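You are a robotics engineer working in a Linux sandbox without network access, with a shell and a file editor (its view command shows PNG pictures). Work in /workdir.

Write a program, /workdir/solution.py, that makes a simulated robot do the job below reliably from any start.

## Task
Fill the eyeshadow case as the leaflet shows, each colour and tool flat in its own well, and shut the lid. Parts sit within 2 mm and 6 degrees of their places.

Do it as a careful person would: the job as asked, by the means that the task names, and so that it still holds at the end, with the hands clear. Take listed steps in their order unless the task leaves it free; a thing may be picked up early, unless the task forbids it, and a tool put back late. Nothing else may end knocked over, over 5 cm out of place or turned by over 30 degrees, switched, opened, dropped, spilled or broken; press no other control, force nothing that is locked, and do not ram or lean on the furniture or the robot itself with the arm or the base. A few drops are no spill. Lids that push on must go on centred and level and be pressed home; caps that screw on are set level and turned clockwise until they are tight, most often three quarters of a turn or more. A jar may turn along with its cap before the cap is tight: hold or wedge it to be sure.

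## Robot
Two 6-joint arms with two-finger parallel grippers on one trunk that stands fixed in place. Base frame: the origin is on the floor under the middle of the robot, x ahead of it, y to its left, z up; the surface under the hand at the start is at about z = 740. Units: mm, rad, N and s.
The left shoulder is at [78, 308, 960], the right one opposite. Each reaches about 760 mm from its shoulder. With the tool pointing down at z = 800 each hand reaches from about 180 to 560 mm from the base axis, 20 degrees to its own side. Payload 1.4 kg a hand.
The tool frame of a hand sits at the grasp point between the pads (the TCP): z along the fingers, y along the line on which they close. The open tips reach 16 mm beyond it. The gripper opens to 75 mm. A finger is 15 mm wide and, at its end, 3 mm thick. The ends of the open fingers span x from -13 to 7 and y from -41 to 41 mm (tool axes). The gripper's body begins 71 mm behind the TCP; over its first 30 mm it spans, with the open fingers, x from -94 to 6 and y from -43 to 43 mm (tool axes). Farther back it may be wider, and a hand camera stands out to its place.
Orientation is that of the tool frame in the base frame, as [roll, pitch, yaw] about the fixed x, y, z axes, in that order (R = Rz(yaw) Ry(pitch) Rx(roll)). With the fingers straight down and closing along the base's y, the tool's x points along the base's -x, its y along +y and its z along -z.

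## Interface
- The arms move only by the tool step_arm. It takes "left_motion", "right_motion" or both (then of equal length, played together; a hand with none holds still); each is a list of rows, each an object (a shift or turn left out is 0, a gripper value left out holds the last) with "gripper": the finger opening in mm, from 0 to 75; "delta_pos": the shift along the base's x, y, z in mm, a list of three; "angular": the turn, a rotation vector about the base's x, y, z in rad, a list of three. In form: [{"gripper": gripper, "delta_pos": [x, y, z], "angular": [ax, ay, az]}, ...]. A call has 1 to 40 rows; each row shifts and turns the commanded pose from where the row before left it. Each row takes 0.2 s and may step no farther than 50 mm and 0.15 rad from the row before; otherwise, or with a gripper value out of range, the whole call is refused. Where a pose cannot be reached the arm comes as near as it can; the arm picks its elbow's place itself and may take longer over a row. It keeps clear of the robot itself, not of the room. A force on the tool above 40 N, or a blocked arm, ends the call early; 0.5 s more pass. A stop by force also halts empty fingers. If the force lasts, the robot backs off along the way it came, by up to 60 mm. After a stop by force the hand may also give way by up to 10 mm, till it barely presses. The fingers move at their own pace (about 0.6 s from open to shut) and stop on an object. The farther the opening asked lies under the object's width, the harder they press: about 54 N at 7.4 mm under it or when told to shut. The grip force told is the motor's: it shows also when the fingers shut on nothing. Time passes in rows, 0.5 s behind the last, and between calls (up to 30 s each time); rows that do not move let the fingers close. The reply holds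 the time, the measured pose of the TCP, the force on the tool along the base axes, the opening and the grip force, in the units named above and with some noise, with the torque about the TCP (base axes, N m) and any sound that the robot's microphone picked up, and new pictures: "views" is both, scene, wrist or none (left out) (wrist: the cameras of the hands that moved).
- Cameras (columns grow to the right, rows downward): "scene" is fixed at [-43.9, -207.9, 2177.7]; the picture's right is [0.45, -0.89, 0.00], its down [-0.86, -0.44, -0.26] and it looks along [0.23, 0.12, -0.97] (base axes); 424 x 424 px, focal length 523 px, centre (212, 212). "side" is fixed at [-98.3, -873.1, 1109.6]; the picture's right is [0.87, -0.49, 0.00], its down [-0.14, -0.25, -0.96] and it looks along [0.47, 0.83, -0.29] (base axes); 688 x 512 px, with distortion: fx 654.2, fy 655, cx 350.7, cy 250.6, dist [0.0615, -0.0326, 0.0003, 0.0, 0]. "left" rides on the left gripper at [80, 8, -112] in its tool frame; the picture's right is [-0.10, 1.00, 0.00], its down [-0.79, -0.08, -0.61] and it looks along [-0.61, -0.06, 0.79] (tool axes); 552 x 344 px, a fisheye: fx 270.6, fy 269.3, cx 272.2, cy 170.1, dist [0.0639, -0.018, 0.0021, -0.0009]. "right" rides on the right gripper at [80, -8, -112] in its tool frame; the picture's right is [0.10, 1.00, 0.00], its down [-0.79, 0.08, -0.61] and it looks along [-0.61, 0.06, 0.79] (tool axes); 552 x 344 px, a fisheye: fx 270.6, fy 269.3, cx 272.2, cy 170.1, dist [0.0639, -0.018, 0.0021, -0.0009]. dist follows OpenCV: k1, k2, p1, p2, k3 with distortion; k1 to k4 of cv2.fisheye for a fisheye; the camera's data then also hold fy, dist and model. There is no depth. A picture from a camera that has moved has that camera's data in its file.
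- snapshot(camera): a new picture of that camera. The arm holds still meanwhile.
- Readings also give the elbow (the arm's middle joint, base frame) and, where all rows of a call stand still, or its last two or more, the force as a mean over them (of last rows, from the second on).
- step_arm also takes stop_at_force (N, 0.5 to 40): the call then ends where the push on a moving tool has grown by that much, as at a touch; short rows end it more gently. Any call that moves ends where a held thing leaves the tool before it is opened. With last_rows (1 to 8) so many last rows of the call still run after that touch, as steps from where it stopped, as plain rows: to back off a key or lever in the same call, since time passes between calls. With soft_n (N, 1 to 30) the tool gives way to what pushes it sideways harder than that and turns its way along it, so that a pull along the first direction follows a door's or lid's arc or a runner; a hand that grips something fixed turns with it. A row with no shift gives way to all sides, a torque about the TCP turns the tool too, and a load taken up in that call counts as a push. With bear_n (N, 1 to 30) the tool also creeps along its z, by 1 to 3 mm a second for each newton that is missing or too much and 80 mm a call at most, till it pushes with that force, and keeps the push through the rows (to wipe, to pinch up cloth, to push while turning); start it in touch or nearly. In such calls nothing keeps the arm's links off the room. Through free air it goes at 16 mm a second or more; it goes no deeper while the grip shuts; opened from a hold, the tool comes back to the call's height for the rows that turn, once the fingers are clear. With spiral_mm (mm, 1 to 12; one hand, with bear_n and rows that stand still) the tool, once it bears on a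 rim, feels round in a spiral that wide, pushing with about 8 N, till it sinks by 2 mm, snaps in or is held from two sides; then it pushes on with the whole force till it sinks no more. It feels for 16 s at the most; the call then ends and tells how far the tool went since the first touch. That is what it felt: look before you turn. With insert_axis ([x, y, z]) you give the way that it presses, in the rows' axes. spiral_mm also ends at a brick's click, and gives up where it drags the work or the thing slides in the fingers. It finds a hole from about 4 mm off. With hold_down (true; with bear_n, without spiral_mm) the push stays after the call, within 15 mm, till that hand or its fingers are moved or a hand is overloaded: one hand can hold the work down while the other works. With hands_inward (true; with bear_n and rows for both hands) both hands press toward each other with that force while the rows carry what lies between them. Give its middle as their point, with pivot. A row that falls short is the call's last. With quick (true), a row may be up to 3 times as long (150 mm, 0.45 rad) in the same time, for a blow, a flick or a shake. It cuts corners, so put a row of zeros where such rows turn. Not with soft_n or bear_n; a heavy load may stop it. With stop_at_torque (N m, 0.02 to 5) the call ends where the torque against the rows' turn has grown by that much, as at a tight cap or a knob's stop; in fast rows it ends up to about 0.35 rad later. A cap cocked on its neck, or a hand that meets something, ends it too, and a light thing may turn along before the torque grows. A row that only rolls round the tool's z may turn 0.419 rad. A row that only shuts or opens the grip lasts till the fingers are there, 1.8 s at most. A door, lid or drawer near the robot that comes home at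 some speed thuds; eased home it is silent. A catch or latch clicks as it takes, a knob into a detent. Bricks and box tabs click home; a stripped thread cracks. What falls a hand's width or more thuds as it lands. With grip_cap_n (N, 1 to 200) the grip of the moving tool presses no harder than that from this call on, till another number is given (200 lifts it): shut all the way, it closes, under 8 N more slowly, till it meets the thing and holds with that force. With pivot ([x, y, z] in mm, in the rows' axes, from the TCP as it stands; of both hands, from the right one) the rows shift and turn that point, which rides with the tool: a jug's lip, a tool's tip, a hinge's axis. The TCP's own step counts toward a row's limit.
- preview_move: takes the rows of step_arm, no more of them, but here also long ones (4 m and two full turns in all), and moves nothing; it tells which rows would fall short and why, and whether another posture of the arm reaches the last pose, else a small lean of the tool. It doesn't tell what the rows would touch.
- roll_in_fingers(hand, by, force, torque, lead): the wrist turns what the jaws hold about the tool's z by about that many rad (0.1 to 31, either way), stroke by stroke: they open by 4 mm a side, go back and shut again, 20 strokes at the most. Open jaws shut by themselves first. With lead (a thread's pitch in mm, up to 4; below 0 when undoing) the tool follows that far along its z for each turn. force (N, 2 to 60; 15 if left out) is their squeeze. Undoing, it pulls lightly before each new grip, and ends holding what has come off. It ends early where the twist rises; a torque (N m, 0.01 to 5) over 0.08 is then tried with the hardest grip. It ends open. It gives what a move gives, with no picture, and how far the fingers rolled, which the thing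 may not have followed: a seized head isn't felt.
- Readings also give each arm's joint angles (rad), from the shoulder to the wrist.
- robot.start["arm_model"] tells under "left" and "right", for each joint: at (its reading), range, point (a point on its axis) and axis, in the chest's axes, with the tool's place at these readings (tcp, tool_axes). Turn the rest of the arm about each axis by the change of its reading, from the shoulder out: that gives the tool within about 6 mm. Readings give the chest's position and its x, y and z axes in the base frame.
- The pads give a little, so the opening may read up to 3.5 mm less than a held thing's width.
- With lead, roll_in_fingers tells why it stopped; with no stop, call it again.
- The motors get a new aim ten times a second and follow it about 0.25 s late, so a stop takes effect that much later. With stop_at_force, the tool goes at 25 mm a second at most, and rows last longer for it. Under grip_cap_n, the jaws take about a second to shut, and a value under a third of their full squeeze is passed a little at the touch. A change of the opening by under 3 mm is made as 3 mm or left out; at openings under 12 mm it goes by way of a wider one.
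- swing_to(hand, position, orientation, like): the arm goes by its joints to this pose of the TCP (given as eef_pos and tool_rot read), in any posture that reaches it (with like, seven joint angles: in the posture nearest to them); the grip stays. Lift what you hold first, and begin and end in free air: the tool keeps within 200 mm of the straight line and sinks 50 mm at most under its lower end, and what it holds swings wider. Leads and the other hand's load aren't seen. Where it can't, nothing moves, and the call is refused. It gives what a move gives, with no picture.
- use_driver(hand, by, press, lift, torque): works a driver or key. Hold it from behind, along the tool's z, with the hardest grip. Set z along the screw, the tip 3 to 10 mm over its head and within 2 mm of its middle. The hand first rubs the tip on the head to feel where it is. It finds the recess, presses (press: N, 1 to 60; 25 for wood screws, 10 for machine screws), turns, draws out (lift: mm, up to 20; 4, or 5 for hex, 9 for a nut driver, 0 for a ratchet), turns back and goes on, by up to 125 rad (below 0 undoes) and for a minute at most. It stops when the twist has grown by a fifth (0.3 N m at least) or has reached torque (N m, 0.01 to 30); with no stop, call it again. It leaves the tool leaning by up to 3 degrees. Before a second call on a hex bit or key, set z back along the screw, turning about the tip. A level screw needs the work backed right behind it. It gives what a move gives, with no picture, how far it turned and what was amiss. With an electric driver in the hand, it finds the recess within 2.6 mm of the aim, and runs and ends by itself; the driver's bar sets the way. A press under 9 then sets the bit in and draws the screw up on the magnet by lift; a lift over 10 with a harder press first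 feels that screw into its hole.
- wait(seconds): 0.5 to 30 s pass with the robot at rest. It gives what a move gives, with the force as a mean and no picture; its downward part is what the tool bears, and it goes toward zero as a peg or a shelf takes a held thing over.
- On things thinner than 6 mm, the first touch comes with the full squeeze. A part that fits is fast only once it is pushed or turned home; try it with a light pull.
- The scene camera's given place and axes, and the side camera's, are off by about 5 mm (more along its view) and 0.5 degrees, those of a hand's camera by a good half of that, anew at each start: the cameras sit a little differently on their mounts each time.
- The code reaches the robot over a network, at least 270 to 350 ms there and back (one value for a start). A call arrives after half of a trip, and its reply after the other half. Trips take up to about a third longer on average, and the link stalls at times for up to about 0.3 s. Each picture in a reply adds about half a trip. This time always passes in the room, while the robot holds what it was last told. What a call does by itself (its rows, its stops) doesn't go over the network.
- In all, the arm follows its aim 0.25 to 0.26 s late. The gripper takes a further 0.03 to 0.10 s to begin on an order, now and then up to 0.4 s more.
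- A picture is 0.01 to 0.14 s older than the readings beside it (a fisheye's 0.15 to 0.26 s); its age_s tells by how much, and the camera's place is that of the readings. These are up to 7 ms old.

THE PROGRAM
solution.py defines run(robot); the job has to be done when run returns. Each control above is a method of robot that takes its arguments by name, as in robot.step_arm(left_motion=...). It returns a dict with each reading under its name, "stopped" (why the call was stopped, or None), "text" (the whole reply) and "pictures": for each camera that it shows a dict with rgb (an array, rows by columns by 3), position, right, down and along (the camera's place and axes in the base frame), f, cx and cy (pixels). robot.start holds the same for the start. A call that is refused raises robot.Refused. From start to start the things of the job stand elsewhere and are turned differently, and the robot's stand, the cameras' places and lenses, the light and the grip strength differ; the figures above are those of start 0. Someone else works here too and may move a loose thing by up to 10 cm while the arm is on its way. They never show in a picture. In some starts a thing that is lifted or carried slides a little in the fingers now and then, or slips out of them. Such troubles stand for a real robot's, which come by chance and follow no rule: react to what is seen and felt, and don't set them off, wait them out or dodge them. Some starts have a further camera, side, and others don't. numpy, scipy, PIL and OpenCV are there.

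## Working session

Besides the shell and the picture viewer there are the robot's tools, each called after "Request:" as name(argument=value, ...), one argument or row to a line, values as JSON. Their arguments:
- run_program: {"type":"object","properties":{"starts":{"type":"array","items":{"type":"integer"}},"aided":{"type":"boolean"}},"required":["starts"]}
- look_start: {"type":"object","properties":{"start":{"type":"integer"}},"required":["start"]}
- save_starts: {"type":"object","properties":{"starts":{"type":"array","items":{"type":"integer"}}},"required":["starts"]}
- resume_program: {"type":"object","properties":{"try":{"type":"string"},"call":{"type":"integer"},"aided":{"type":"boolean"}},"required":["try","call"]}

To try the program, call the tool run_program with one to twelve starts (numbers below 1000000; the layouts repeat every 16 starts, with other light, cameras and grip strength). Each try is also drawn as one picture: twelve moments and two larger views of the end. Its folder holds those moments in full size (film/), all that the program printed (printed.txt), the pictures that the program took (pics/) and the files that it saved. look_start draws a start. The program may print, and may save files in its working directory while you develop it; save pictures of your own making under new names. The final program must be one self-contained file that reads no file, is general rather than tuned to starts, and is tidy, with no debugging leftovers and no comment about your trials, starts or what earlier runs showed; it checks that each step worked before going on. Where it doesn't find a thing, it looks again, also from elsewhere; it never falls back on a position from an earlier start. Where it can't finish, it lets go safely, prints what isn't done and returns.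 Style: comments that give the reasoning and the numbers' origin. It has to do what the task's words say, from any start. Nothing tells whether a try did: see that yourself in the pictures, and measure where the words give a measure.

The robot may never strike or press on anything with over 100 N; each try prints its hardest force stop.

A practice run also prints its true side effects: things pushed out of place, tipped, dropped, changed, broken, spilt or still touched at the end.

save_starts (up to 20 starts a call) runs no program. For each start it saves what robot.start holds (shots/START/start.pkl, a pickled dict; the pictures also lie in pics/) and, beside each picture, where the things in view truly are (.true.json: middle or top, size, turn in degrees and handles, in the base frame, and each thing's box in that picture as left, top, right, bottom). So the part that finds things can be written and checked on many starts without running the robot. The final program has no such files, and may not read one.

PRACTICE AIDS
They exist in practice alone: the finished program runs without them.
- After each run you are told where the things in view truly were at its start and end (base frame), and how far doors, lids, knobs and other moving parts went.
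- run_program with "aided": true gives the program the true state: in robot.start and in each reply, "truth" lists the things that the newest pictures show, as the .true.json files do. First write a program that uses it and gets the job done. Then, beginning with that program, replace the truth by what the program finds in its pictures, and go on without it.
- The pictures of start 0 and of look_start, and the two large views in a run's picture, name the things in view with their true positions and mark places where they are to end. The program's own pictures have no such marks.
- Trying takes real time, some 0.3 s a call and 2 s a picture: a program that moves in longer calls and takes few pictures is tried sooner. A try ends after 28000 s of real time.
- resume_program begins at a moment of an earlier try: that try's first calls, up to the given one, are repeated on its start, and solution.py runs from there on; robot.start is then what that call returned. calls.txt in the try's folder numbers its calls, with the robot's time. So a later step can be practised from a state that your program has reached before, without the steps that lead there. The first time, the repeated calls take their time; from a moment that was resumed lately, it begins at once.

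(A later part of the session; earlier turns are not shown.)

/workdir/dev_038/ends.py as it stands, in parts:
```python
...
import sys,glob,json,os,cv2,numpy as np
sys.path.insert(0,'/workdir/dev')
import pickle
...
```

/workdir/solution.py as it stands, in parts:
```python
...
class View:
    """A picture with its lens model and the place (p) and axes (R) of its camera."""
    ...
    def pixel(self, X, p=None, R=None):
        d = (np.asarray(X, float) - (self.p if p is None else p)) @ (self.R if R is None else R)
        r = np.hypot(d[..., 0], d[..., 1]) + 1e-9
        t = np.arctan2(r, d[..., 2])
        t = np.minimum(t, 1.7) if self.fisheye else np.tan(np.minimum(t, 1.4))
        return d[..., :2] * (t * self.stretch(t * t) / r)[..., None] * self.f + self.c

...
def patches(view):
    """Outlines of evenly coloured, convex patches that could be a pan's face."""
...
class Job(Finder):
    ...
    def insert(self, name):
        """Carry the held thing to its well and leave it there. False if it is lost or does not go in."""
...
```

View /workdir/v/a.png

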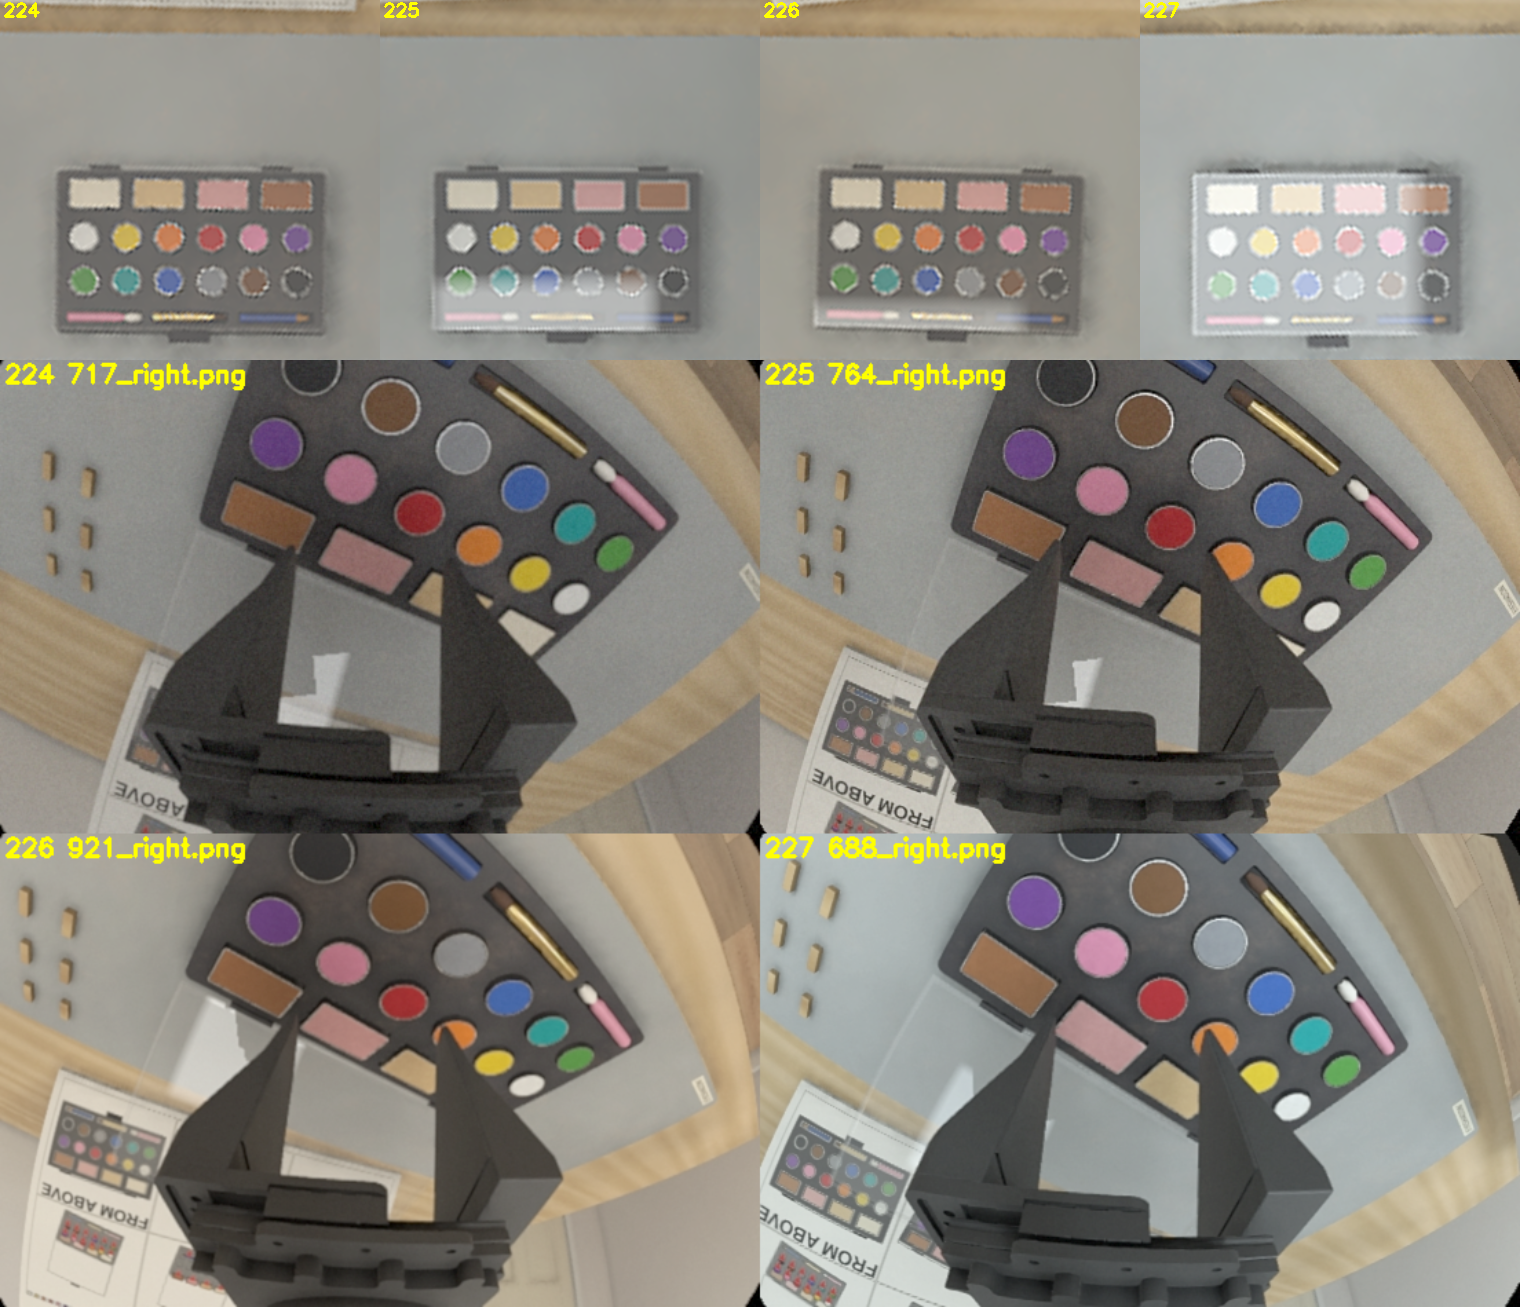

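```bash
cd /workdir && ls runs/041_start226/film runs/041_start225/film; f=$(ls runs/041_start226/pics/*_right.json | sed -n 30p); cat $f | tr -d '\n ' | cut -c1-700; echo; python3 - <<'E'
import glob,json
for s in (225,226):
    print(s,[l.split()[:2] for l in open(f'/workdir/runs/041_start{s}/calls.txt') if 'swing' in l])
E
grep -n "def send" -A50 solution.py | cut -c1-150
```

```text
runs/041_start225/film:
00_0s.png
01_42s.png
02_111s.png
03_203s.png
04_319s.png
05_444s.png
06_687s.png
07_896s.png
08_1116s.png
09_1375s.png
10_1614s.png
11_1945s.png

runs/041_start226/film:
00_0s.png
01_43s.png
02_125s.png
03_242s.png
04_386s.png
05_613s.png
06_847s.png
07_1163s.png
08_1436s.png
09_1769s.png
10_2067s.png
11_2427s.png
{"position":[388.3,-90.4,910.3],"right":[-0.9907,-0.1353,-0.0152],"down":[-0.1112,0.7398,0.6636],"along":[-0.0785,0.6591,-0.7479],"f":270.6,"cx":272.2,"cy":170.1,"fy":269.3,"dist":[0.0639,-0.018,0.0021,-0.0009],"model":"fisheye","age_s":0.219}

225 [['5', '12.9'], ['31', '115.0'], ['56', '202.9'], ['78', '257.7'], ['103', '313.8'], ['128', '371.6'], ['153', '434.5'], ['157', '448.0'], ['177', '497.5'], ['219', '597.3'], ['234', '658.2'], ['257', '749.5'], ['294', '836.3'], ['320', '904.5'], ['344', '961.2'], ['356', '1023.0'], ['378', '1105.2'], ['402', '1161.5'], ['439', '1245.7'], ['462', '1299.3'], ['483', '1352.6'], ['517', '1471.4'], ['538', '1522.9'], ['542', '1537.2'], ['580', '1624.0'], ['615', '1705.2'], ['656', '1797.8'], ['679', '1853.0']]
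226 [['5', '13.2'], ['31', '121.4'], ['56', '221.8'], ['78', '279.0'], ['103', '337.4'], ['146', '442.6'], ['157', '478.9'], ['173', '524.5'], ['199', '606.8'], ['224', '675.9'], ['242', '732.8'], ['263', '795.1'], ['286', '861.2'], ['307', '922.5'], ['328', '985.7'], ['347', '1047.2'], ['364', '1103.4'], ['385', '1171.3'], ['389', '1186.6'], ['426', '1276.0'], ['463', '1379.7'], ['488', '1443.2'], ['509', '1510.6'], ['524', '1557.8'], ['558', '1633.3'], ['582', '1694.7'], ['625', '1793.4'], ['657', '1907.4'], ['679', '1956.7'], ['716', '2042.3'], ['753', '2125.7'], ['795', '2223.3'], ['805', '2247.9'], ['842', '2348.4']]
1184:    def send(self, arm, aims=(), still=0, opening=None, learn=0.25, **options):
1185-        """Run the arm through these aims, then `still` rows with a new opening if given. False if it ended early."""
1186-        before = arm.q
1187-        pairs = arm.rows(aims, arm.opening) if len(aims) else []
1188-        arm.opening = arm.opening if opening is None else float(np.clip(opening, 0, 75))
1189-        pairs += [({"gripper": arm.opening}, pairs[-1][1] if pairs else arm.command)] * still
1190-        arm.steps += len(pairs)
1191-        for k in range(0, len(pairs), 40):
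1192-            motion = {arm.name + "_motion": [row for row, _ in pairs[k:k + 40]]}
1193-            self.note_reply(self.robot.step_arm(**motion, **options))
1194-            # After a stop, or a row that fell short, the robot counts the next shift from about where the tool is.
1195-            if self.reply["stopped"] or "out of reach" in self.reply["text"]:
1196-                arm.command, arm.adrift = arm.chain.forward(arm.motors), True
1197-                return False
1198-            arm.command = pairs[k:k + 40][-1][1]
1199-        # A joint that has just moved trails its aim by its friction.
1200-        lag = arm.aim - arm.motors
1201-        for k, way in enumerate((-1, 1)):
1202-            likely = (way * lag > 0.1 * arm.FRICTION) & (way * lag < 2.2 * arm.FRICTION)
1203-            fresh = (way * (arm.q - before) > 0.004) & (not arm.adrift) & likely
1204-            arm.lag[k] += learn * fresh * (lag - arm.lag[k])
1205-        return True
1206-
1207-    def anchor(self, arm):
1208-        """In free air: give the command as a whole pose, so that the robot and the program agree on it again."""
1209-        p, R = arm.command
1210-        try:
1211-            self.note_reply(self.robot.swing_to(hand=arm.name, position=p.tolist(),
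1212-                                                like=self.reply[arm.name + "_joint angles"],
1213-                                                orientation=Rotation.from_matrix(R).as_euler("xyz").tolist()))
1214-            arm.adrift, arm.steps = bool(self.reply["stopped"]), 0
1215-        except self.robot.Refused:
1216-            pass  # nothing has moved, and the next journey tries again
1217-
1218-    def look(self, arm):
1219-        """The view of a hand's camera. A picture is older than its readings, so the arm has to have stood still."""
1220-        for _ in range(4):
1221-            before = arm.pose()[0]
1222-            self.send(arm, still=1, learn=0, views="wrist")
1223-            if arm.name in self.reply["pictures"] and np.linalg.norm(arm.pose()[0] - before) < 1.0:
1224-                break
1225-        pictures = self.reply["pictures"] or self.robot.snapshot(camera=arm.name)["pictures"]
1226-        return arm.view(pictures[arm.name])
1227-
1228-    def grip(self, arm, opening):
1229-        """Move the fingers alone. Their jolt shakes the joints toward the aim, so that is first set where they are."""
1230-        self.send(arm, [arm.motors] * 2, still=2, opening=opening, learn=0)
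1231-
1232-    def glide(self, arm, p, R, speed=12):
1233-        """One short move, with allowance for friction."""
1234-        goal = arm.nearest(p, R)
```

View /workdir/runs/041_start226/film.png

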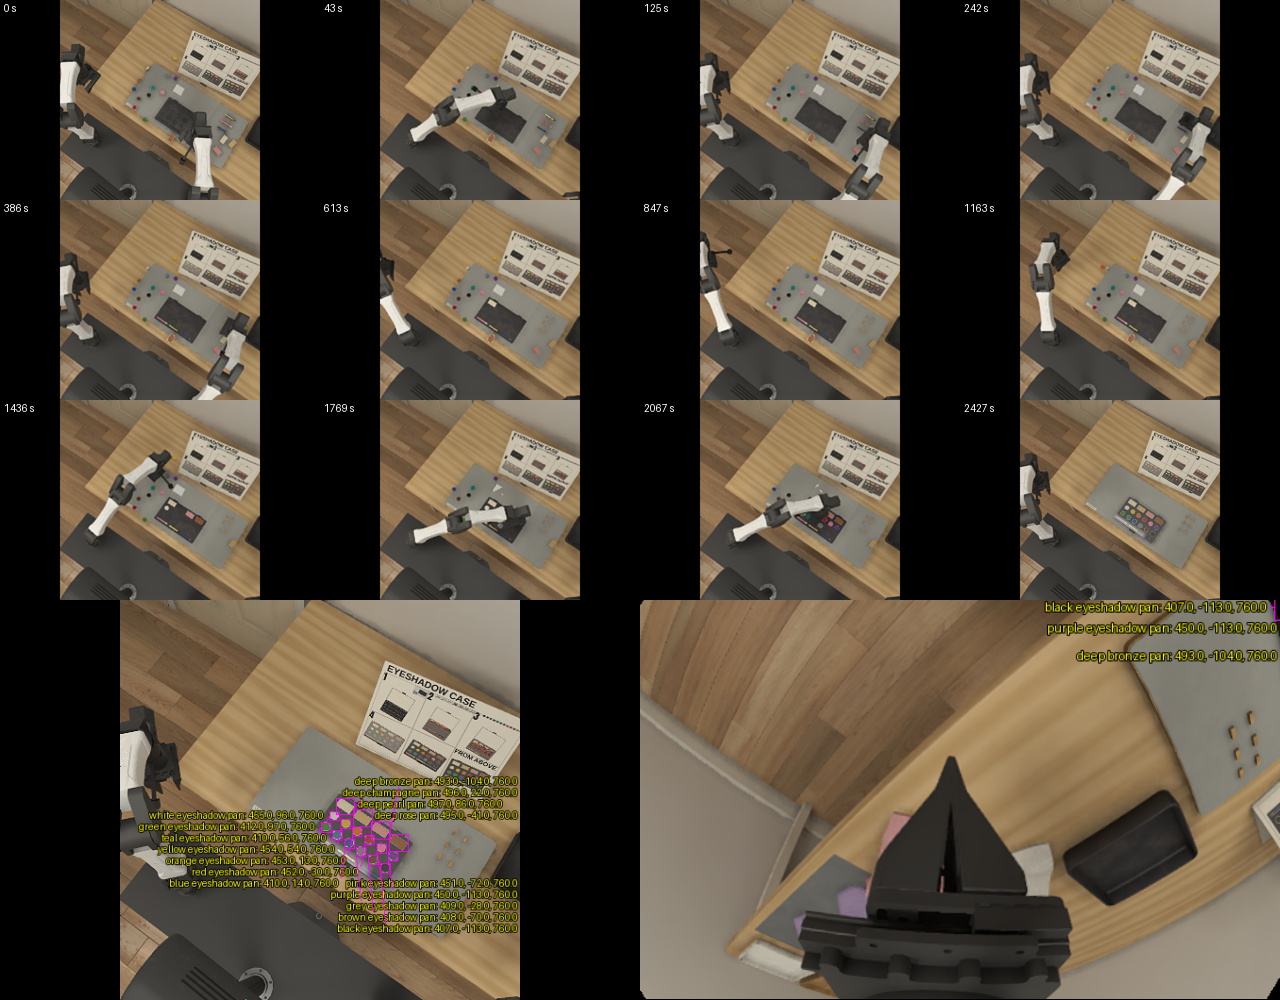

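```bash
cd /workdir && cat > /tmp/m.py <<'E'
import glob,cv2,numpy as np
F=sorted(glob.glob('runs/041_start226/film/*.png'))
T=[]
for f in [F[k] for k in (0,1,2,5,8,10)]:
    im=cv2.imread(f); h,w=im.shape[:2]; s=min(h,w); x0=(w-s)//2
    c=im[int(.5*s):int(.92*s),x0+int(.62*s):x0+s]; c=cv2.resize(c,(380,420),interpolation=cv2.INTER_CUBIC)
    c=(255*(c/255)**.75).astype('u1'); cv2.putText(c,f.split('/')[-1],(3,16),0,.6,(0,255,255),2); T.append(c)
cv2.imwrite('v/a.png',np.vstack([np.hstack(T[:3]),np.hstack(T[3:])]))
E
python3 /tmp/m.py
```

```text
(no output)
```

View /workdir/v/a.png

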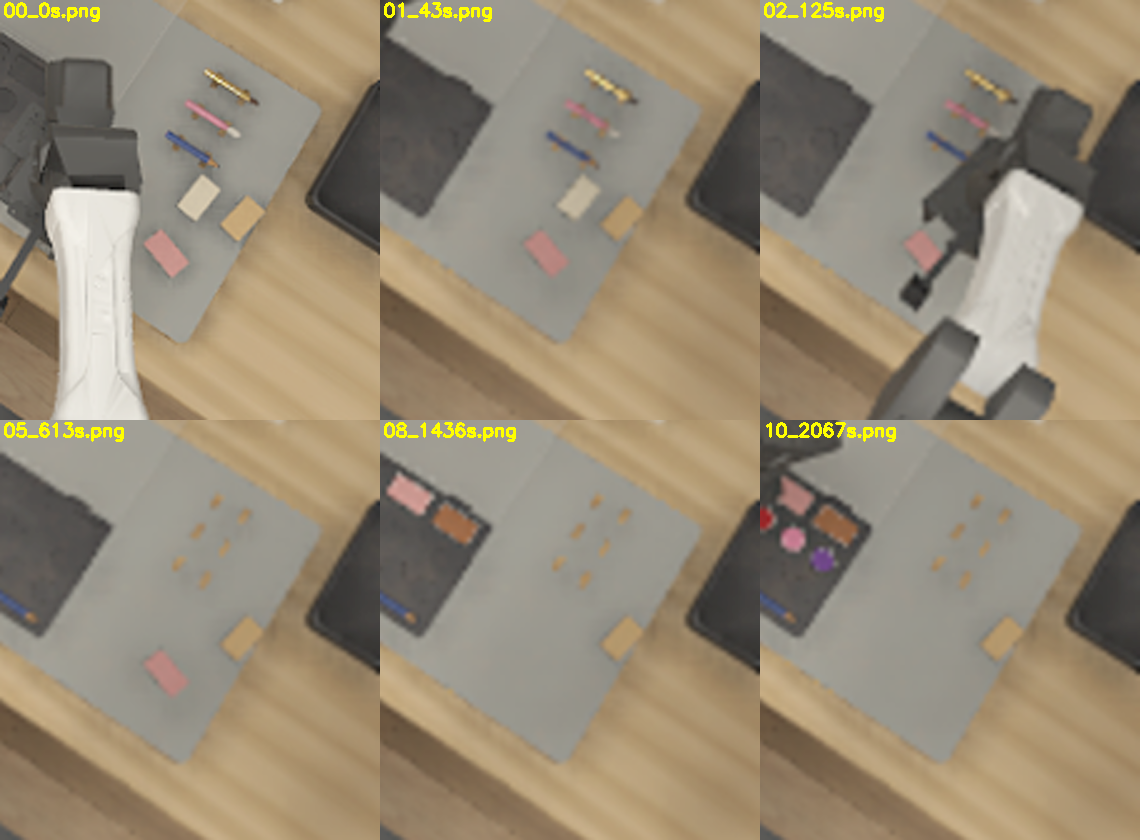

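```bash
cd /workdir && sed -n 1687,1928p solution.py
```

```text
class Finder(Mover):
    """The arms as carriers of their cameras, and a memory of what these have seen."""

    def __init__(self, robot):
        super().__init__(robot)
        self.seen = []  # for each loose thing its possible poses, best first
        self.carried = set()  # the names of those that have been picked up

    def set_up(self):
        """Find the case and the leaflet from above, then get to know each arm and what lies on its side."""
        for arm in self.arms:
            self.park(arm)
        for _ in range(3):
            p, yaw, leaflet, score = find_station(self.robot.snapshot(camera="scene")["pictures"]["scene"])
            if score > 0.45:
                break
        else:
            raise Stuck("the case is not in the scene camera's picture")
        for arm in self.arms:
            arm.origin, arm.yaw = p, yaw
        case.p, case.R = np.zeros(3), np.eye(3)
        self.room = Room(leaflet, [arm.base() for arm in self.arms])
        for arm in self.arms:
            self.calibrate(arm)

    def calibrate(self, arm):
        """Learn the arm's and the camera's errors: from the fingers over the light board, then from the case."""
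        def from_above(x, y, z, yaw, opening, pitch=0):
            p = np.array([x, y * arm.side, z], float)
            poses = [(p, tool_axes(arm.bearing(p) + yaw * arm.side, rad(a))) for a in range(pitch, 50, 4)]
            self.travel(arm, *min(poses, key=lambda pose: arm.effort(*pose)), opening)
            return self.look(arm)

        fingers = [from_above(-30, 250, 110, 0.3, 75)]
        self.grip(arm, 30)
        fingers.append(self.look(arm))
        arm.find_fingers(fingers[0])
        # The first picture has to show an end of the case, or it could be anywhere along its sides.
        for first in ((-40, 150, 150, 0, 75), (-20, 190, 190, -0.6, 75), (-70, 90, 190, 0.6, 75)):
            arm.errors[:12], cases = 0, []
            for stop in (first, (-10, 60, 75, 0.8, 45), (0, 40, 70, -0.5, 45), (-10, 110, 65, 1.3, 45),
                         (10, 100, 100, -1.0, 45), (30, 10, 60, 0.2, 45, 24), (20, 130, 50, 0.4, 45)):
                cases.append(from_above(*stop))
                arm.find_case(cases[-1], 64 if len(cases) == 1 else 24)
                arm.calibrate(cases, fingers, (14, 8, 5))
            support = arm.calibrate(cases, fingers, (3, 3))
            if support > 0.75:
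                break
        else:
            raise Stuck(f"the {arm.name} camera does not agree with its arm")
        arm.learnt, arm.lens = arm.errors.copy(), cases[-1]
        for view in fingers[:1] + cases[::2]:
            arm.place(view)
            view.board = board_colour(view) if board_colour(view) is not None else view.board
            self.note(view)
        for x, y in ((235, 250), (-70, 280), (-90, 90)):
            self.note(self.look_at(arm, np.array([x, y * arm.side, BOARD_Z]), 270))

    def note(self, view, near=None, radius=0.0):
        """Enter the things in a picture, or those round a place; a better sight replaces an earlier one of its spot."""
        # The leaflet's drawings and the robot's own parts can look like pans.
        found = [fits for fits in find_pans(view, near, radius) + find_tools(view)
                 if self.room.fixed(view.on_level(view.pixel(fits[0].p), TABLE_Z + 20)) > -8
                 and not self.at_home(fits[0])]
        for fits in found:
            self.weigh(fits)
            # There is one of each tool, so two sights of it that are less than its length apart are of one spot.
            same = [old for old in self.seen
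                    if np.linalg.norm(old[0].p - fits[0].p) < (60 if old[0].name == fits[0].name in TOOLS else 14)]
            # From behind, a pan on its rim mirrors other colours; that sight must not keep out the one of its face.
            worse = [old for old in same if fits[0].doubt < old[0].doubt + 1.5 * (near is not None)]
            if all(old in worse or old[0].name != fits[0].name for old in same):
                self.seen = [old for old in self.seen if old not in worse] + [fits]
        self.forget()
        return found

    def at_home(self, fit):
        """Whether a sight is of a thing that is known to be in its well."""
        view = fit.sights[-1].view
        spot = view.on_level(view.pixel(fit.p), WELL_Z + HEIGHT)
        return any(SHAPE[name].distance(spot, *case.seat(name)) < 1 + 6 * SHAPE[name].tool for name in self.room.filled)

    def weigh(self, fits):
        """Add to each sight what else is known."""
        for fit in fits:
            # Once the true white or grey is in its well, what looks like it can only be a pan's bare back.
            if fit.name in NEUTRAL and fit.name in self.room.filled:
                fit.name = "metal"
            # The case's dark slots make shapes of their own. Little lies on it but what has been carried there.
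            unlikely = case.distance(fit.p) < 0 and (fit.name not in self.carried or fit.tilt > 0.9)
            fit.doubt += 3 * (self.room.fixed(fit.p) < -3 or unlikely)

    def expect(self, fit, name, p, R):
        """Enter a thing where it has just been let go, to be looked for there first, and from its powder's side."""
        guess = copy.copy(fit)
        if fit.name == "metal":
            p, R = p - HEIGHT * R[:, 2], R * [1, -1, -1]
        guess.name, guess.p, guess.R, guess.sights, guess.doubt, guess.flat = name, p, R, [], 3.9, False
        self.seen.append([guess])
        self.forget()

    def forget(self, place=None):
        """Drop what was seen at a place, and renew the list of what the hands must keep off."""
        if place is not None:
            self.seen = [fits for fits in self.seen if np.linalg.norm((fits[0].p - place)[:2]) > 14]
        best = {fit.name: fit for fit in sorted((fits[0] for fits in self.seen), key=lambda f: -f.doubt)
                if fit.name not in self.room.filled}
        self.room.loose = [f[0] for f in self.seen if f[0].doubt < (5 if f[0] is best.get(f[0].name) else 3)]

    def nearer_arm(self, p):
        return min(self.arms, key=lambda arm: np.linalg.norm((p - arm.base())[:2]) - 60 * (arm is self.busy))

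    def inspect(self, fits):
        """Look at a thing from near, and from a second side if one picture leaves its pose open. None if it is gone."""
        arm, earlier = self.nearer_arm(fits[0].p), [copy.copy(sight) for sight in fits[0].sights[-1:]]
        arm.errors = arm.learnt.copy()
        # The earlier sight may be from afar and from the other arm, yet it helps to tell which way a pan leans.
        for sight in earlier:
            sight.sway = 4.0
        sights, eyes, chances = earlier[:], [sight.view.p for sight in earlier], 1 + (fits[0].doubt < 4)
        doubts = {}
        for _ in range(4):
            place, rivals = fits[0].p, [f for f in fits if f.cost < fits[0].cost + 12]
            self.forget(place)
            self.room.loose.append(fits[0])
            try:
                view = self.look_at(arm, place, facing=[f.R[:, 2] for f in rivals[:2]], avoid=eyes,
                                    opening=max(arm.opening, 45))
            except Stuck:
                return None
            eyes.append(view.p)
            new = [f for f in self.note(view, place, 110) if np.linalg.norm(f[0].p - place) < 16]
            chances = np.inf if new else chances - 1
            if not chances:
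                return None
            if not new:
                continue
            new = min(new, key=lambda f: f[0].doubt + (f[0].name != fits[0].name))
            shape = new[0].shape
            alike = new[0].name == fits[0].name != "metal" and new[0].floor == fits[0].floor
            if new[0].flat and fits[0].flat and alike:
                return new[0]
            if shape is not fits[0].shape:
                sights, fits = [], []
            doubts.setdefault(new[0].name, []).append(new[0].doubt)
            sights.append(new[0].sights[-1])
            joint = [rest(shape, sights, f.p, f.R) for f in new + fits * (not shape.tool)]
            fits = distinct(f for f in joint if f and f.support > 0.7 and named(f).name != "well")
            self.weigh(fits)
            if not fits:
                fits, sights = new, sights[-1:]
            elif sum(s not in earlier for s in sights) > 1:
                break
        # One poor picture does not undo a good one from near that gave the same name.
        fits[0].doubt = (fits[0].doubt + min([fits[0].doubt, *doubts.get(fits[0].name, [])])) / 2
        self.forget(fits[0].p)
        self.seen.append(fits[:1])
        self.forget()
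        return fits[0]

    def search(self, last):
        """Pictures that between them show each spot in reach from above and, for a pan on its rim, from six sides.

        Each is the one that shows the most of what is yet unseen; spots near a thing's `last` place count most.
        """
        def grid(xs, ys, z):
            return np.array([[x, y, z] for x in xs for y in ys], float)

        X = grid(range(-150, 341, 35), range(-490, 491, 35), BOARD_Z)
        in_reach = np.min([np.linalg.norm(X - a.base(), axis=1) for a in self.arms], 0) < 760
        X = X[(self.room.fixed(X + 12 * UP) > 0) & in_reach]
        sides = np.array([UP, *map(heading, np.arange(6) * np.pi / 3)])
        unseen = (0.05 + np.exp(-np.square(X - last).sum(1) / 130 ** 2))[:, None] * [8, 1, 1, 1, 1, 1, 1]
        stops = []
        for arm in self.arms:
            arm.errors = arm.learnt.copy()
            for p in grid(range(-150, 271, 105), range(-525, 526, 105), 70):
                for R in (tool_axes(arm.bearing(p) + rad(a), rad(b))
                          for a in (0, -55, 55, -100, 100) for b in (-25, 0, 20, 40)):
                    if arm.effort(p, R) < 5 and self.room.crowding(p - 10 * UP, R, 45) == 0:
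                        eye, axes = arm.camera(arm.joints(p, R)[0])
                        near = np.linalg.norm(eye - X, axis=1) < 310
                        clear = arm.lens.shows(arm.lens.pixel(X, eye, axes), 25) & near
                        stops.append((arm, p, R, clear[:, None] & (unit(eye - X) @ sides.T > 0.48)))
        for _ in range(40):
            worth = [unseen[shown].sum() / (1 + np.linalg.norm(p - arm.pose()[0]) / 900 + 0.5 * (arm is not self.busy))
                     for arm, p, _, shown in stops]
            arm, p, R, shown = stops.pop(int(np.argmax(worth)))
            arm.errors = arm.learnt.copy()
            if self.travel(arm, p, R, 45):
                unseen[shown] *= 0.2
                yield self.look(arm)

    def find(self, name, last):
        """A thing's pose from near; or that of a pan of its shape which shows only its metal back.

        The longer the search, the more doubtful the sights that are followed up. Bare metal can look like white or
        grey, so white is taken late, and so is metal while one of the two is wanted.
        """
        def doubt(fit):
            extra = {name: 1.5 * (name == "white"),
                     "metal": max(2, fit.doubt - 0.5) + 2 * (name in NEUTRAL and fit.flat)}
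            return fit.doubt + extra.get(fit.name, np.inf) if fit.shape is SHAPE[name] else np.inf

        views, limit, inspected = self.search(last), 4.5, []
        for _ in range(70):
            fits = min(self.seen, key=lambda fits: doubt(fits[0]), default=None)
            if fits and doubt(fits[0]) < limit:
                if fits[0] in inspected:
                    return fits[0]
                fit = self.inspect(fits)
                inspected.append(fit)
                if fit is None or fit.doubt > 5.5:
                    self.forget((fit or fits[0]).p)
                if fit is None and doubt(fits[0]) < 3.5:
                    views = self.search(fits[0].p)
                continue
            view = next(views, None)
            if view is None:
                break
            self.note(view)
            limit = min(limit + 0.2, 8)
        raise Stuck(f"the {name} is not to be seen")

    def trim(self, arm, view, but=None):
        """Renew the case's place by a picture. The wells help, empty or full, but for the one in question."""
        others = [name for name in WELL if name != but]
        return arm.trim(view, [name for name in others if name not in self.room.filled],
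                        [name for name in others if name in self.room.filled])

    def find_case(self, arm):
        """Look for the case from higher up, as far round its last place as it may have been moved."""
        for distance in (260, 330):
            view = self.look_at(arm, case.p, distance)
            edge = placed(case_outline(case.local(view.p))[::3], np.zeros(3), case.R)
            case.p, yaw, _ = match(view, [(cv2.GaussianBlur(view.grey, (0, 0), 2), edge)], around(case.p[0], 120, 5),
                                   around(case.p[1], 120, 5), around(0, 0.6, 0.04), 6)
            case.R = turn(yaw * UP) @ case.R
            if self.trim(arm, view):
                return
        raise Stuck("the case is not to be seen")
```

```bash
cd /workdir && sed -n 745,800p solution.py; sed -n 925,1100p solution.py
```

```text
# Brightness, and two colour differences that count double: the metal round the powder has every brightness.
OPPONENT = np.array([[1, 1, 1], [3, -3, 0], [1.7, 1.7, -3.4]], np.float32).T / 3


def board_colour(view):
    """The grey board's colour in this picture, against which all others are taken; None if it is not in sight."""
    x, y = np.meshgrid(np.arange(-100, 215, 12.0), np.arange(-330, 335, 12.0))
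    X = np.stack([x.ravel(), y.ravel(), np.full(x.size, BOARD_Z)], 1)
    X = X[(np.abs(case.local(X)[:, 1]) > CASE[1] + 12) | (case.local(X)[:, 0] < -CASE[0] - 8)]
    uv = view.pixel(X)
    seen = view.shows(uv, 8) & (unit(X - view.p)[:, 2] < -0.4)
    return np.median(view.sample(view.rgb, uv[seen]), axis=0) if seen.sum() > 20 else None


def patches(view):
    """Outlines of evenly coloured, convex patches that could be a pan's face."""
    smooth = cv2.GaussianBlur(np.sqrt(view.rgb + 8), (0, 0), 1.0) @ OPPONENT
    slope = np.sqrt((cv2.Sobel(smooth, -1, 1, 0) ** 2 + cv2.Sobel(smooth, -1, 0, 1) ** 2).sum(2))
    found = []
    for level in np.percentile(slope, 35) * np.array([9, 5.5, 3.6, 2.6, 2.0]):
        even = ((slope < level) & (view.hidden == 0)).astype(np.uint8)
        even = cv2.morphologyEx(even, cv2.MORPH_OPEN, np.ones((3, 3)))
        _, labels, stats, middles = cv2.connectedComponentsWithStats(even, connectivity=4)
        spots = view.on_level(middles, BOARD_Z)
        mm = np.linalg.norm(spots - view.p, axis=1) / view.f[0]
        area = stats[:, 4] * mm ** 2
        for k in np.nonzero((stats[:, 4] > 25) & (area > 60) & (area < 2000) & (mm < 2))[0]:
            x, y, w, h, count = stats[k]
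            hull = cv2.convexHull(np.argwhere(labels[y:y + h, x:x + w] == k)[:, ::-1].astype(np.int32))[:, 0] + [x, y]
            if count > 0.85 * cv2.contourArea(hull) and all(np.linalg.norm(middles[k] - m) > 2.5 for m, _ in found):
                found.append((middles[k], hull.astype(float)))
    return [hull for _, hull in found]


def widened(uv, pixels):
    ring = pixels * np.array([heading(a)[:2] for a in np.arange(12) * np.pi / 6])
    return cv2.convexHull((uv[:, None] + ring).reshape(-1, 2).astype(np.float32))[:, 0]


def poses_of(view, uv, shape):
    """The poses in which a face of this shape has the outline's middle and second moments."""
    rays = view.ray(uv)
    axis = unit(rays.mean(0))
    right = unit(np.cross(view.R[:, 1], axis))
    frame = np.c_[right, np.cross(axis, right), axis]
    flat = 1000 * rays @ frame[:, :2] / (rays @ axis)[:, None]
    m = cv2.moments(flat.astype(np.float32))
    middle = np.array([m["m10"], m["m01"]]) / m["m00"]
    sizes, axes = np.linalg.eigh(np.array([[m["mu20"], m["mu11"]], [m["mu11"], m["mu02"]]]) / m["m00"])
    root = axes * np.sqrt(np.maximum(sizes, 1e-3)) @ axes.T
    # Stretched to equal moments a rectangle is a square, whose sides show its turn.
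    angle = rad(cv2.minAreaRect(((flat - middle) @ np.linalg.inv(root)).astype(np.float32))[2])
    for spin in (0.0,) if shape.round else (angle, angle + np.pi / 2):
        A = root @ turn([0, 0, spin])[:2, :2] / shape.moments
        _, s, vt = np.linalg.svd(A)
                borne = case.sinks(hull if flat else foot) == (floor == WELL_Z)
            if abs(scale - 1) > 0.17 or not borne or (flat and R[2, 2] < 0.9):
                continue
            fit = Fit(shape, sights, at, axes, spread, None if flat else floor)
            hull = shape.hull(fit.p, fit.R)
            # Nothing reaches into the board, though what lies against its edge may seem to by the arm's error.
            fit.cost += max(0, (np.minimum(ground(hull, -9 if flat else -2), BOARD_Z) - hull[:, 2]).max() - 1.5) ** 2
            # It seldom lies on top of others, or on the board among the rests.
            fit.cost += 6 * (floor > 0) + 4 * (shape.tool and floor == BOARD_Z and outside(at, *RESTS) < 0)
            # A pan can only lean where there is an edge to lean on.
            if not flat:
                propped = floor > BOARD_Z or (ground(hull, 3).max() > floor and fit.tilt > 0.2)
                fit.cost += 3 if propped or fit.tilt > 1.35 else 9
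            fit.floor, fit.flat = floor, flat
            fits.append(fit)
    return min(fits, key=lambda f: f.cost, default=None)


def unlike(colour, other, dim=0.0):
    """How much two colours differ. Shade changes the hue little, the brightness much, the more so by `dim`."""
    colour, other = np.maximum(colour, 0.01), np.maximum(other, 0.01)
    shade = np.log(colour.sum() / other.sum())
    hue = np.log((colour / np.exp(shade) + 0.2) / (other + 0.2))
    return np.hypot(np.linalg.norm(hue) / 0.05, (shade + 0.2 * dim) / (0.16 + 0.08 * dim))


def misfits(shape, colour, dim=0.0):
    """How badly each name fits a colour. Powder that faces away from the lamps loses its sheen and looks richer."""
    names = {**{n: c for n, c in COLOUR.items() if SHAPE[n] is shape}, **OTHERS}
    richer = {0.0, 0.08 * min(dim, 1), 0.17 * min(dim, 1)}
    return {name: min(unlike(colour, known + k * (known - known.mean()), dim) for k in richer)
            for name, known in names.items()}


def surroundings(fit):
    """The colour just beyond a face, on the sides where the pan's own wall does not show."""
    view, edge = fit.sights[-1].view, placed(fit.shape.edge, fit.p, fit.R)
    uv = view.pixel(edge[:, 0] + 3.5 * edge[:, 2])
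    uv = uv[view.shows(uv, 2) & ((unit(view.p - edge[:, 0]) * edge[:, 2]).sum(1) < 0.12)]
    return np.median(view.sample(view.rgb, uv), axis=0) / view.board if len(uv) > 4 else np.ones(3)


def named(fit):
    """Give a fit its name, and a doubt that is 1 to 3 for a good sight from near."""
    sight = fit.sights[-1]
    fit.doubt = 8 * (1 - fit.support) + np.linalg.norm(fit.p - sight.view.p) / 200
    if fit.shape.tool:
        fit.name = next(name for name in TOOLS if TOOLS[name] is fit.shape)
        return fit
    colour, beyond, on_case = sight.colour / sight.view.board, surroundings(fit), case.distance(fit.p) < 0
    contrast = unlike(colour, beyond)
    # Where the board round it lies in the hand's shadow, so does the pan.
    if ground(fit.p, -20) == ground(fit.p, 25) == BOARD_Z:
        colour = colour / np.clip(beyond.mean() / 0.95, 0.7, 1)
    fit.misfits = misfits(fit.shape, colour, max(fit.tilt, 1.0 * on_case))
    fit.name, misfit = min(fit.misfits.items(), key=lambda item: item[1])
    # Only its bright rim tells the black pan from a well, whose floor looks like the case however that shines.
    if fit.name in ("black", "well") or on_case and contrast < 2:
        rimmed = sight.rim > 0.08 * sight.view.board.mean() and fit.grow < sight.grow + 0.9
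        fit.name = "black" if rimmed and fit.name in ("black", "well") else "well"
    # A patch in the colour of what is round it is more often wood grain or a label than a pan.
    fit.doubt += misfit + 2.5 * max(0, 1 - contrast)
    return fit


def may_be(fit, name):
    """Whether a face could have this colour. In shadow or aslant, white, grey and bare metal look much alike."""
    if named(fit).name in (name, "well") or name == "black":
        return fit.name == name
    if fit.tilt > 0.4 and {fit.name, name} < {*NEUTRAL, "metal"}:
        return True
    return fit.misfits[name] < min(fit.misfits.values()) + 1.8


def follow(view, shape, p, R, reaches=(3.5, 2.5), spread=FREE, give=0.4, floor=None, dark=False, support=0.7):
    """The thing near a guessed pose, by whichever kind of outline is the cleaner; None if it is not there."""
    fits = []
    dark = dark or case.distance(view.on_level(view.pixel(p), 0.0)) < 10
    for kind in (ToolSight,) if shape.tool else (Sight, RimSight) if dark else (Sight,):
        at, axes = p, R
        for reach in reaches:
            fit = Fit(shape, [kind(view, shape, at, axes, reach)], p, R, spread, floor, give)
            at, axes = fit.p, fit.R
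            if fit.support < 0.4:
                break
        fits += [fit] * int(fit.support > support)
    return min(fits, key=lambda fit: fit.cost, default=None)


def distinct(fits):
    """Of some poses of one thing, best first, those that truly differ."""
    fits = sorted(fits, key=lambda f: f.cost / len(f.shape.edge))
    return [f for k, f in enumerate(fits)
            if f.shape is fits[0].shape and all(f.R[:, 2] @ g.R[:, 2] < 0.99 for g in fits[:k])]


def find_pans(view, near=None, radius=0.0):
    """All faces in a picture, or those round a place, each as the list of its possible poses, best first."""
    found = []
    for uv in patches(view):
        spot = view.on_level(uv.mean(0), BOARD_Z)
        away = np.linalg.norm(spot - view.p)
        if near is not None and np.linalg.norm((spot - near)[:2]) > radius + 20 or view.p[2] < 0.3 * away:
            continue
        fits = []
        colour = np.median(view.sample(view.rgb, (uv + uv.mean(0)) / 2), axis=0) / view.board
        for shape in (ROUND, DEEP):
            if min(min(misfits(shape, colour, dim).values()) for dim in (0, 1.2)) > 6:
                continue
            # A patch ends two to four pixels inside its edge, the farther the stronger the contrast.
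            for p, R in (pose for pixels in (2.2, 3.7) for pose in poses_of(view, widened(uv, pixels), shape)):
                if any(f.shape is shape and f.support > 0.9 and f.R[:, 2] @ R[:, 2] > 0.96 for f in fits):
                    continue
                well_sized = abs(np.linalg.norm(p - view.p) / away - 1) < 0.3
                if well_sized and R[2, 2] > -0.3 and unit(view.p - p) @ R[:, 2] > 0.22:
                    fit = follow(view, shape, p, R, give=0.01)
                    fit = fit and fit.sights[0].shown > 0.6 and rest(shape, fit.sights, fit.p, fit.R)
                    if fit and fit.support > 0.7 and fit.R[2, 2] > -0.25 and unit(view.p - fit.p) @ fit.R[:, 2] > 0.22:
                        fits.append(named(fit))
        fits = distinct(f for f in fits if f.name != "well" and f.doubt < 8)
        found += [fits] * bool(fits)
    found.sort(key=lambda fits: fits[0].cost)
    return [f for k, f in enumerate(found) if all(np.linalg.norm(f[0].p - g[0].p) > 9 for g in found[:k])]


def find_tools(view):
    """The tools in a picture: streaks of a handle's tinge and size, with something that stands out beyond one end."""
    found = []
    for shape in TOOLS.values():
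        tinge = cv2.morphologyEx(shape.tinge(view), cv2.MORPH_CLOSE, np.ones((5, 5)))
        fits = []
        for level in (0.42, 0.58, 0.74):
            streaks = ((tinge > level) & (view.hidden == 0)).astype(np.uint8)
            _, labels, stats, _ = cv2.connectedComponentsWithStats(streaks)
            for k in np.nonzero((stats[:, 4] > 150) & (stats[:, 4] < 6000))[0]:
                X = view.on_level(np.argwhere(labels == k)[:, ::-1], 0.0)
                along = np.linalg.svd(X - X.mean(0), full_matrices=False)[2][0]
                low, high = np.percentile(X @ along, [1, 99])
                scale = np.ptp(shape.stations) / (high - low + 1)
                if not 0.8 < scale < 1.25 or not 1.2 < (X @ np.cross(UP, along)).std() < 4.5:
                    continue
                middle = X.mean(0) + along * ((low + high) / 2 - X.mean(0) @ along)
                middle = view.p + (middle - view.p) * min(scale, 1.15)
                ways = []
                for way in (along, -along):
                    p = middle - way * shape.stations[[0, -1]].mean()
                    sides = np.array([[0], [-7], [7]]) * np.cross(UP, way)
                    beyond = p + np.arange(26, 35, 2.0)[:, None, None] * way + sides
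                    shade = np.log(np.maximum(view.sample(view.rgb, view.pixel(beyond)), 0) / view.board + 0.2)
                    contrast = np.linalg.norm((shade[:, 1:] - shade[:, :1]) @ OPPONENT, axis=2)
                    ways.append((contrast.min(1).mean(), p, way))
                (butt, _, _), (tip, p, way) = sorted(ways, key=lambda w: w[0])
                fit = follow(view, shape, p + UP * HEIGHT / 2, np.c_[way, np.cross(UP, way), UP], (5, 3, 2.5),
                             FREE * [1, 1, 1, 1, 0.1, 1], 0.2)
                fit = fit and fit.sights[0].shown > 0.93 and rest(shape, fit.sights, fit.p, fit.R)
                if fit and fit.support > 0.7 and tip > 0.1:
                    fits.append(named(fit))
                    fit.doubt += 4 * butt / tip
        found += [[min(fits, key=lambda f: f.doubt)]] if fits else []
    return found


# ---------------------------------------------------------------- what the hands must keep off

TIP = 17.1  # where the fingers touch: 1 mm beyond their given length
HINGE, LID_OPEN = np.array([83.0, 0, 4.0]), rad(150)  # the lid is 160 mm long and leans back against its stop


def finger_points(width):
    """Points on the fingers, in the tool frame: the tips, the slanting rear edge, the front edge and the back.

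    They follow the outline that the hand's own camera shows.
    """
    one = [[x, y, TIP] for x in (6.2, 1, -4.3) for y in (0, 2.8)]
    one += [[-9, 0, 10], [-14, 0, 4], [-14, 4.5, 4], [-29, 0, -13], [-29, 7.5, -13], [-54, 2, -40], [-54, 19, -40]]
    one += [[6.2, 0, 11], [6.2, 0, 6], [6.2, 4.5, 6], [6.2, 0, -1], [6.3, 0, -13]]
```

```bash
cd /workdir && sed -n '/^class View/,/^def /p' solution.py | head -70; cat > /tmp/m.py <<'E'
import sys,glob,json,cv2,numpy as np
sys.path.insert(0,'/workdir/dev')
from lib import *
P=np.array([490,-331,760.]); T=[]
for f in sorted(glob.glob('runs/041_start226/pics/*_right.png'),key=lambda s:int(s.split('/')[-1].split('_')[0])):
    m=json.load(open(f[:-3]+'json')); m['rgb']=cv2.imread(f)[...,::-1].copy(); v=View(m)
    uv=v.pixel(P); d=np.linalg.norm(v.p-P)
    if not(20<uv[0]<532 and 10<uv[1]<250 and d<330 and (P-v.p)@v.R[:,2]>0): continue
    if not hasattr(v,'hidden') or v.hidden is None or np.ndim(v.hidden)==0: v.hidden=np.zeros(v.grey.shape,'u1')
    v.p=v.p-[0,0,759.6]
    im=cv2.imread(f)
    for h in patches(v): cv2.polylines(im,[h.astype('i4')],True,(0,0,255),1)
    im=cv2.copyMakeBorder(im,100,100,100,100,0); x,y=uv.astype(int)+100
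    c=im[y-85:y+85,x-95:x+95].copy(); cv2.putText(c,f.split('/')[-1][:-10]+' %d'%d,(3,16),0,.5,(0,255,255),1); T.append(c)
print(len(T)); T=T[:48]; T+=[T[0]*0]*(-len(T)%8)
cv2.imwrite('v/a.png',np.vstack([np.hstack(T[k:k+8]) for k in range(0,len(T),8)]))
E
python3 /tmp/m.py
```

```text
class View:
    """A picture with its lens model and the place (p) and axes (R) of its camera."""

    def __init__(self, picture):
        self.rgb = np.asarray(picture["rgb"], np.float32)
        self.grey = self.rgb.mean(2)
        self.p = np.array(picture["position"], float)
        u, _, vt = np.linalg.svd(np.array([picture[k] for k in ("right", "down", "along")], float).T)
        self.R = u @ vt
        self.f = np.array([picture["f"], picture.get("fy", picture["f"])], float)
        self.c = np.array([picture["cx"], picture["cy"]], float)
        self.fisheye = picture.get("model") == "fisheye"
        self.k = np.array(picture.get("dist", np.zeros(5)), float)
        self.hidden = np.zeros(self.grey.shape, np.uint8)

    def stretch(self, s):
        """Radial distortion factor for a squared angle (fisheye) or a squared tangent."""
        k = self.k
        if self.fisheye:
            return 1 + s * (k[0] + s * (k[1] + s * (k[2] + s * k[3])))
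        return 1 + np.minimum(s, 1) * (k[0] + np.minimum(s, 1) * k[1])

    def pixel(self, X, p=None, R=None):
        d = (np.asarray(X, float) - (self.p if p is None else p)) @ (self.R if R is None else R)
        r = np.hypot(d[..., 0], d[..., 1]) + 1e-9
        t = np.arctan2(r, d[..., 2])
        t = np.minimum(t, 1.7) if self.fisheye else np.tan(np.minimum(t, 1.4))
        return d[..., :2] * (t * self.stretch(t * t) / r)[..., None] * self.f + self.c

    def ray(self, uv):
        a = (np.asarray(uv, float) - self.c) / self.f
        bent = t = np.linalg.norm(a, axis=-1) + 1e-9
        for _ in range(8):
            t = bent / self.stretch(t * t)
        t = t if self.fisheye else np.arctan(t)
        return np.concatenate([a * (np.sin(t) / bent)[..., None], np.cos(t)[..., None]], -1) @ self.R.T

    def on_level(self, uv, z):
        d = self.ray(uv)
        return self.p + d * ((z - self.p[2]) / np.minimum(d[..., 2], -1e-3))[..., None]

    def sample(self, image, uv):
        uv = np.asarray(uv, np.float32)
        flat = uv.reshape(-1, 2)
        rows = -(-len(flat) // 1024)
        grid = np.resize(flat, (max(rows, 1) * 1024, 2)).reshape(-1, 1024, 2)
        out = cv2.remap(image, grid, None, cv2.INTER_CUBIC, borderMode=cv2.BORDER_REPLICATE)
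        return out.reshape(-1, *image.shape[2:])[:len(flat)].reshape(uv.shape[:-1] + image.shape[2:])

    def shows(self, uv, margin=4):
        h, w = self.grey.shape
        u, v = np.round(uv[..., 0]).astype(int), np.round(uv[..., 1]).astype(int)
        inside = (u >= margin) & (u < w - margin) & (v >= margin) & (v < h - margin)
        return inside & (self.hidden[np.clip(v, 0, h - 1), np.clip(u, 0, w - 1)] == 0)


# ---------------------------------------------------------------- kinematics

class Chain:
    """One arm: a swivel, three parallel pitch joints, a sideways wrist joint and a roll."""
    USED = [0, 1, 3, 4, 5, 6]  # the third of the seven reported joints does not exist on this arm

    def __init__(self, model, chest, axes):
        self.at = np.array(model["at"], float)[self.USED]
        self.range = np.array(model["range"], float)[self.USED]
        self.point = np.array(model["point"], float)[self.USED] @ axes + chest
        self.axis = unit(np.array(model["axis"], float)[self.USED] @ axes)
        self.tcp = np.array(model["tcp"], float) @ axes + chest
        u, _, vt = np.linalg.svd((np.array(model["tool_axes"], float) @ axes).T)
        self.R = u @ vt
31
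```

View /workdir/v/a.png

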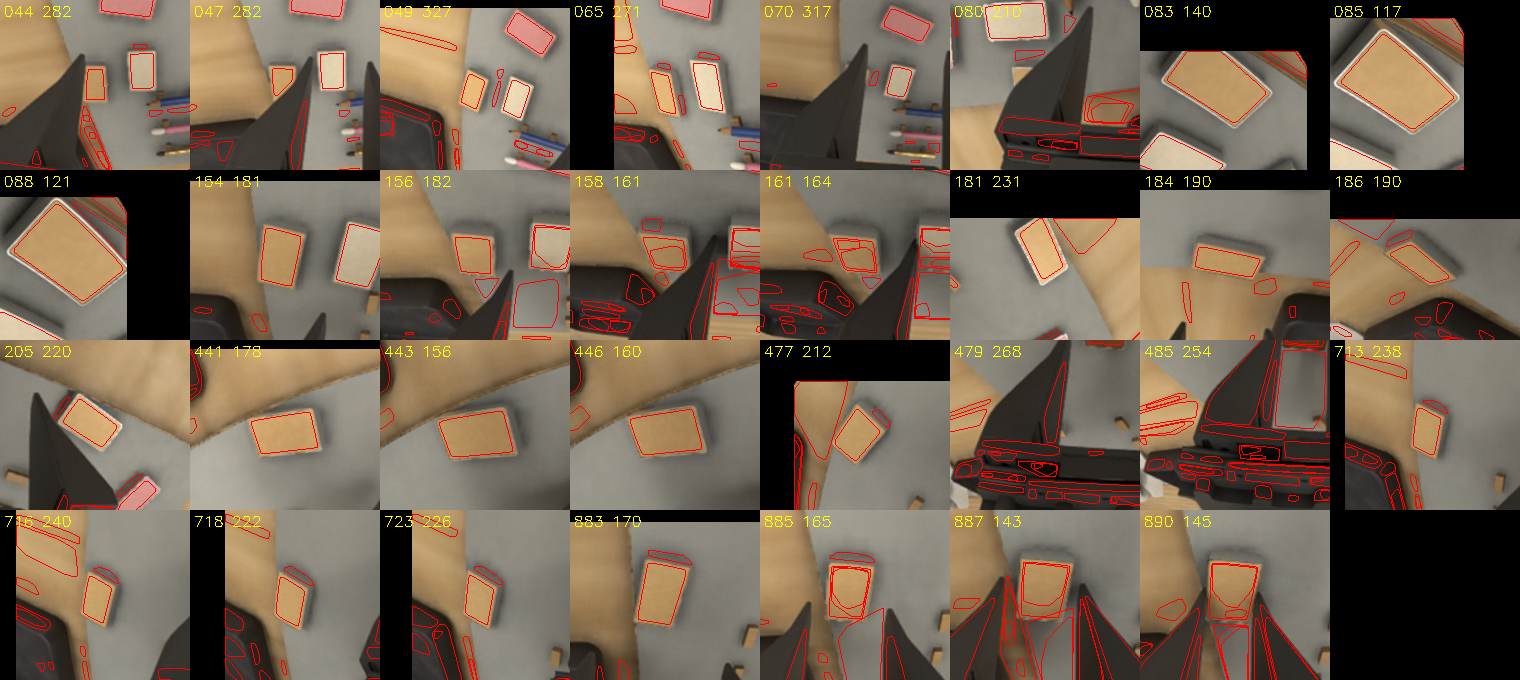

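```bash
cd /workdir && cmp solution.py runs/041_start227/solution.py && cmp solution.py runs/040_start212/solution.py && echo same; grep -n -E "^import|^from" solution.py; grep -n -i -E "\b(trial|layout|debug|todo|truth|aided|earlier run|practice)\b|open\(|imwrite|np\.(save|load)" solution.py; grep -n "print(" solution.py
```

```text
same
12:import copy
14:import cv2
15:import numpy as np
16:from scipy import ndimage as ndi
17:from scipy.spatial.transform import Rotation
2388:                    print(f"The {name} has to wait: {why}.")
2407:        print(f"Stopped: {why}.")
2411:    print(job.report())
```

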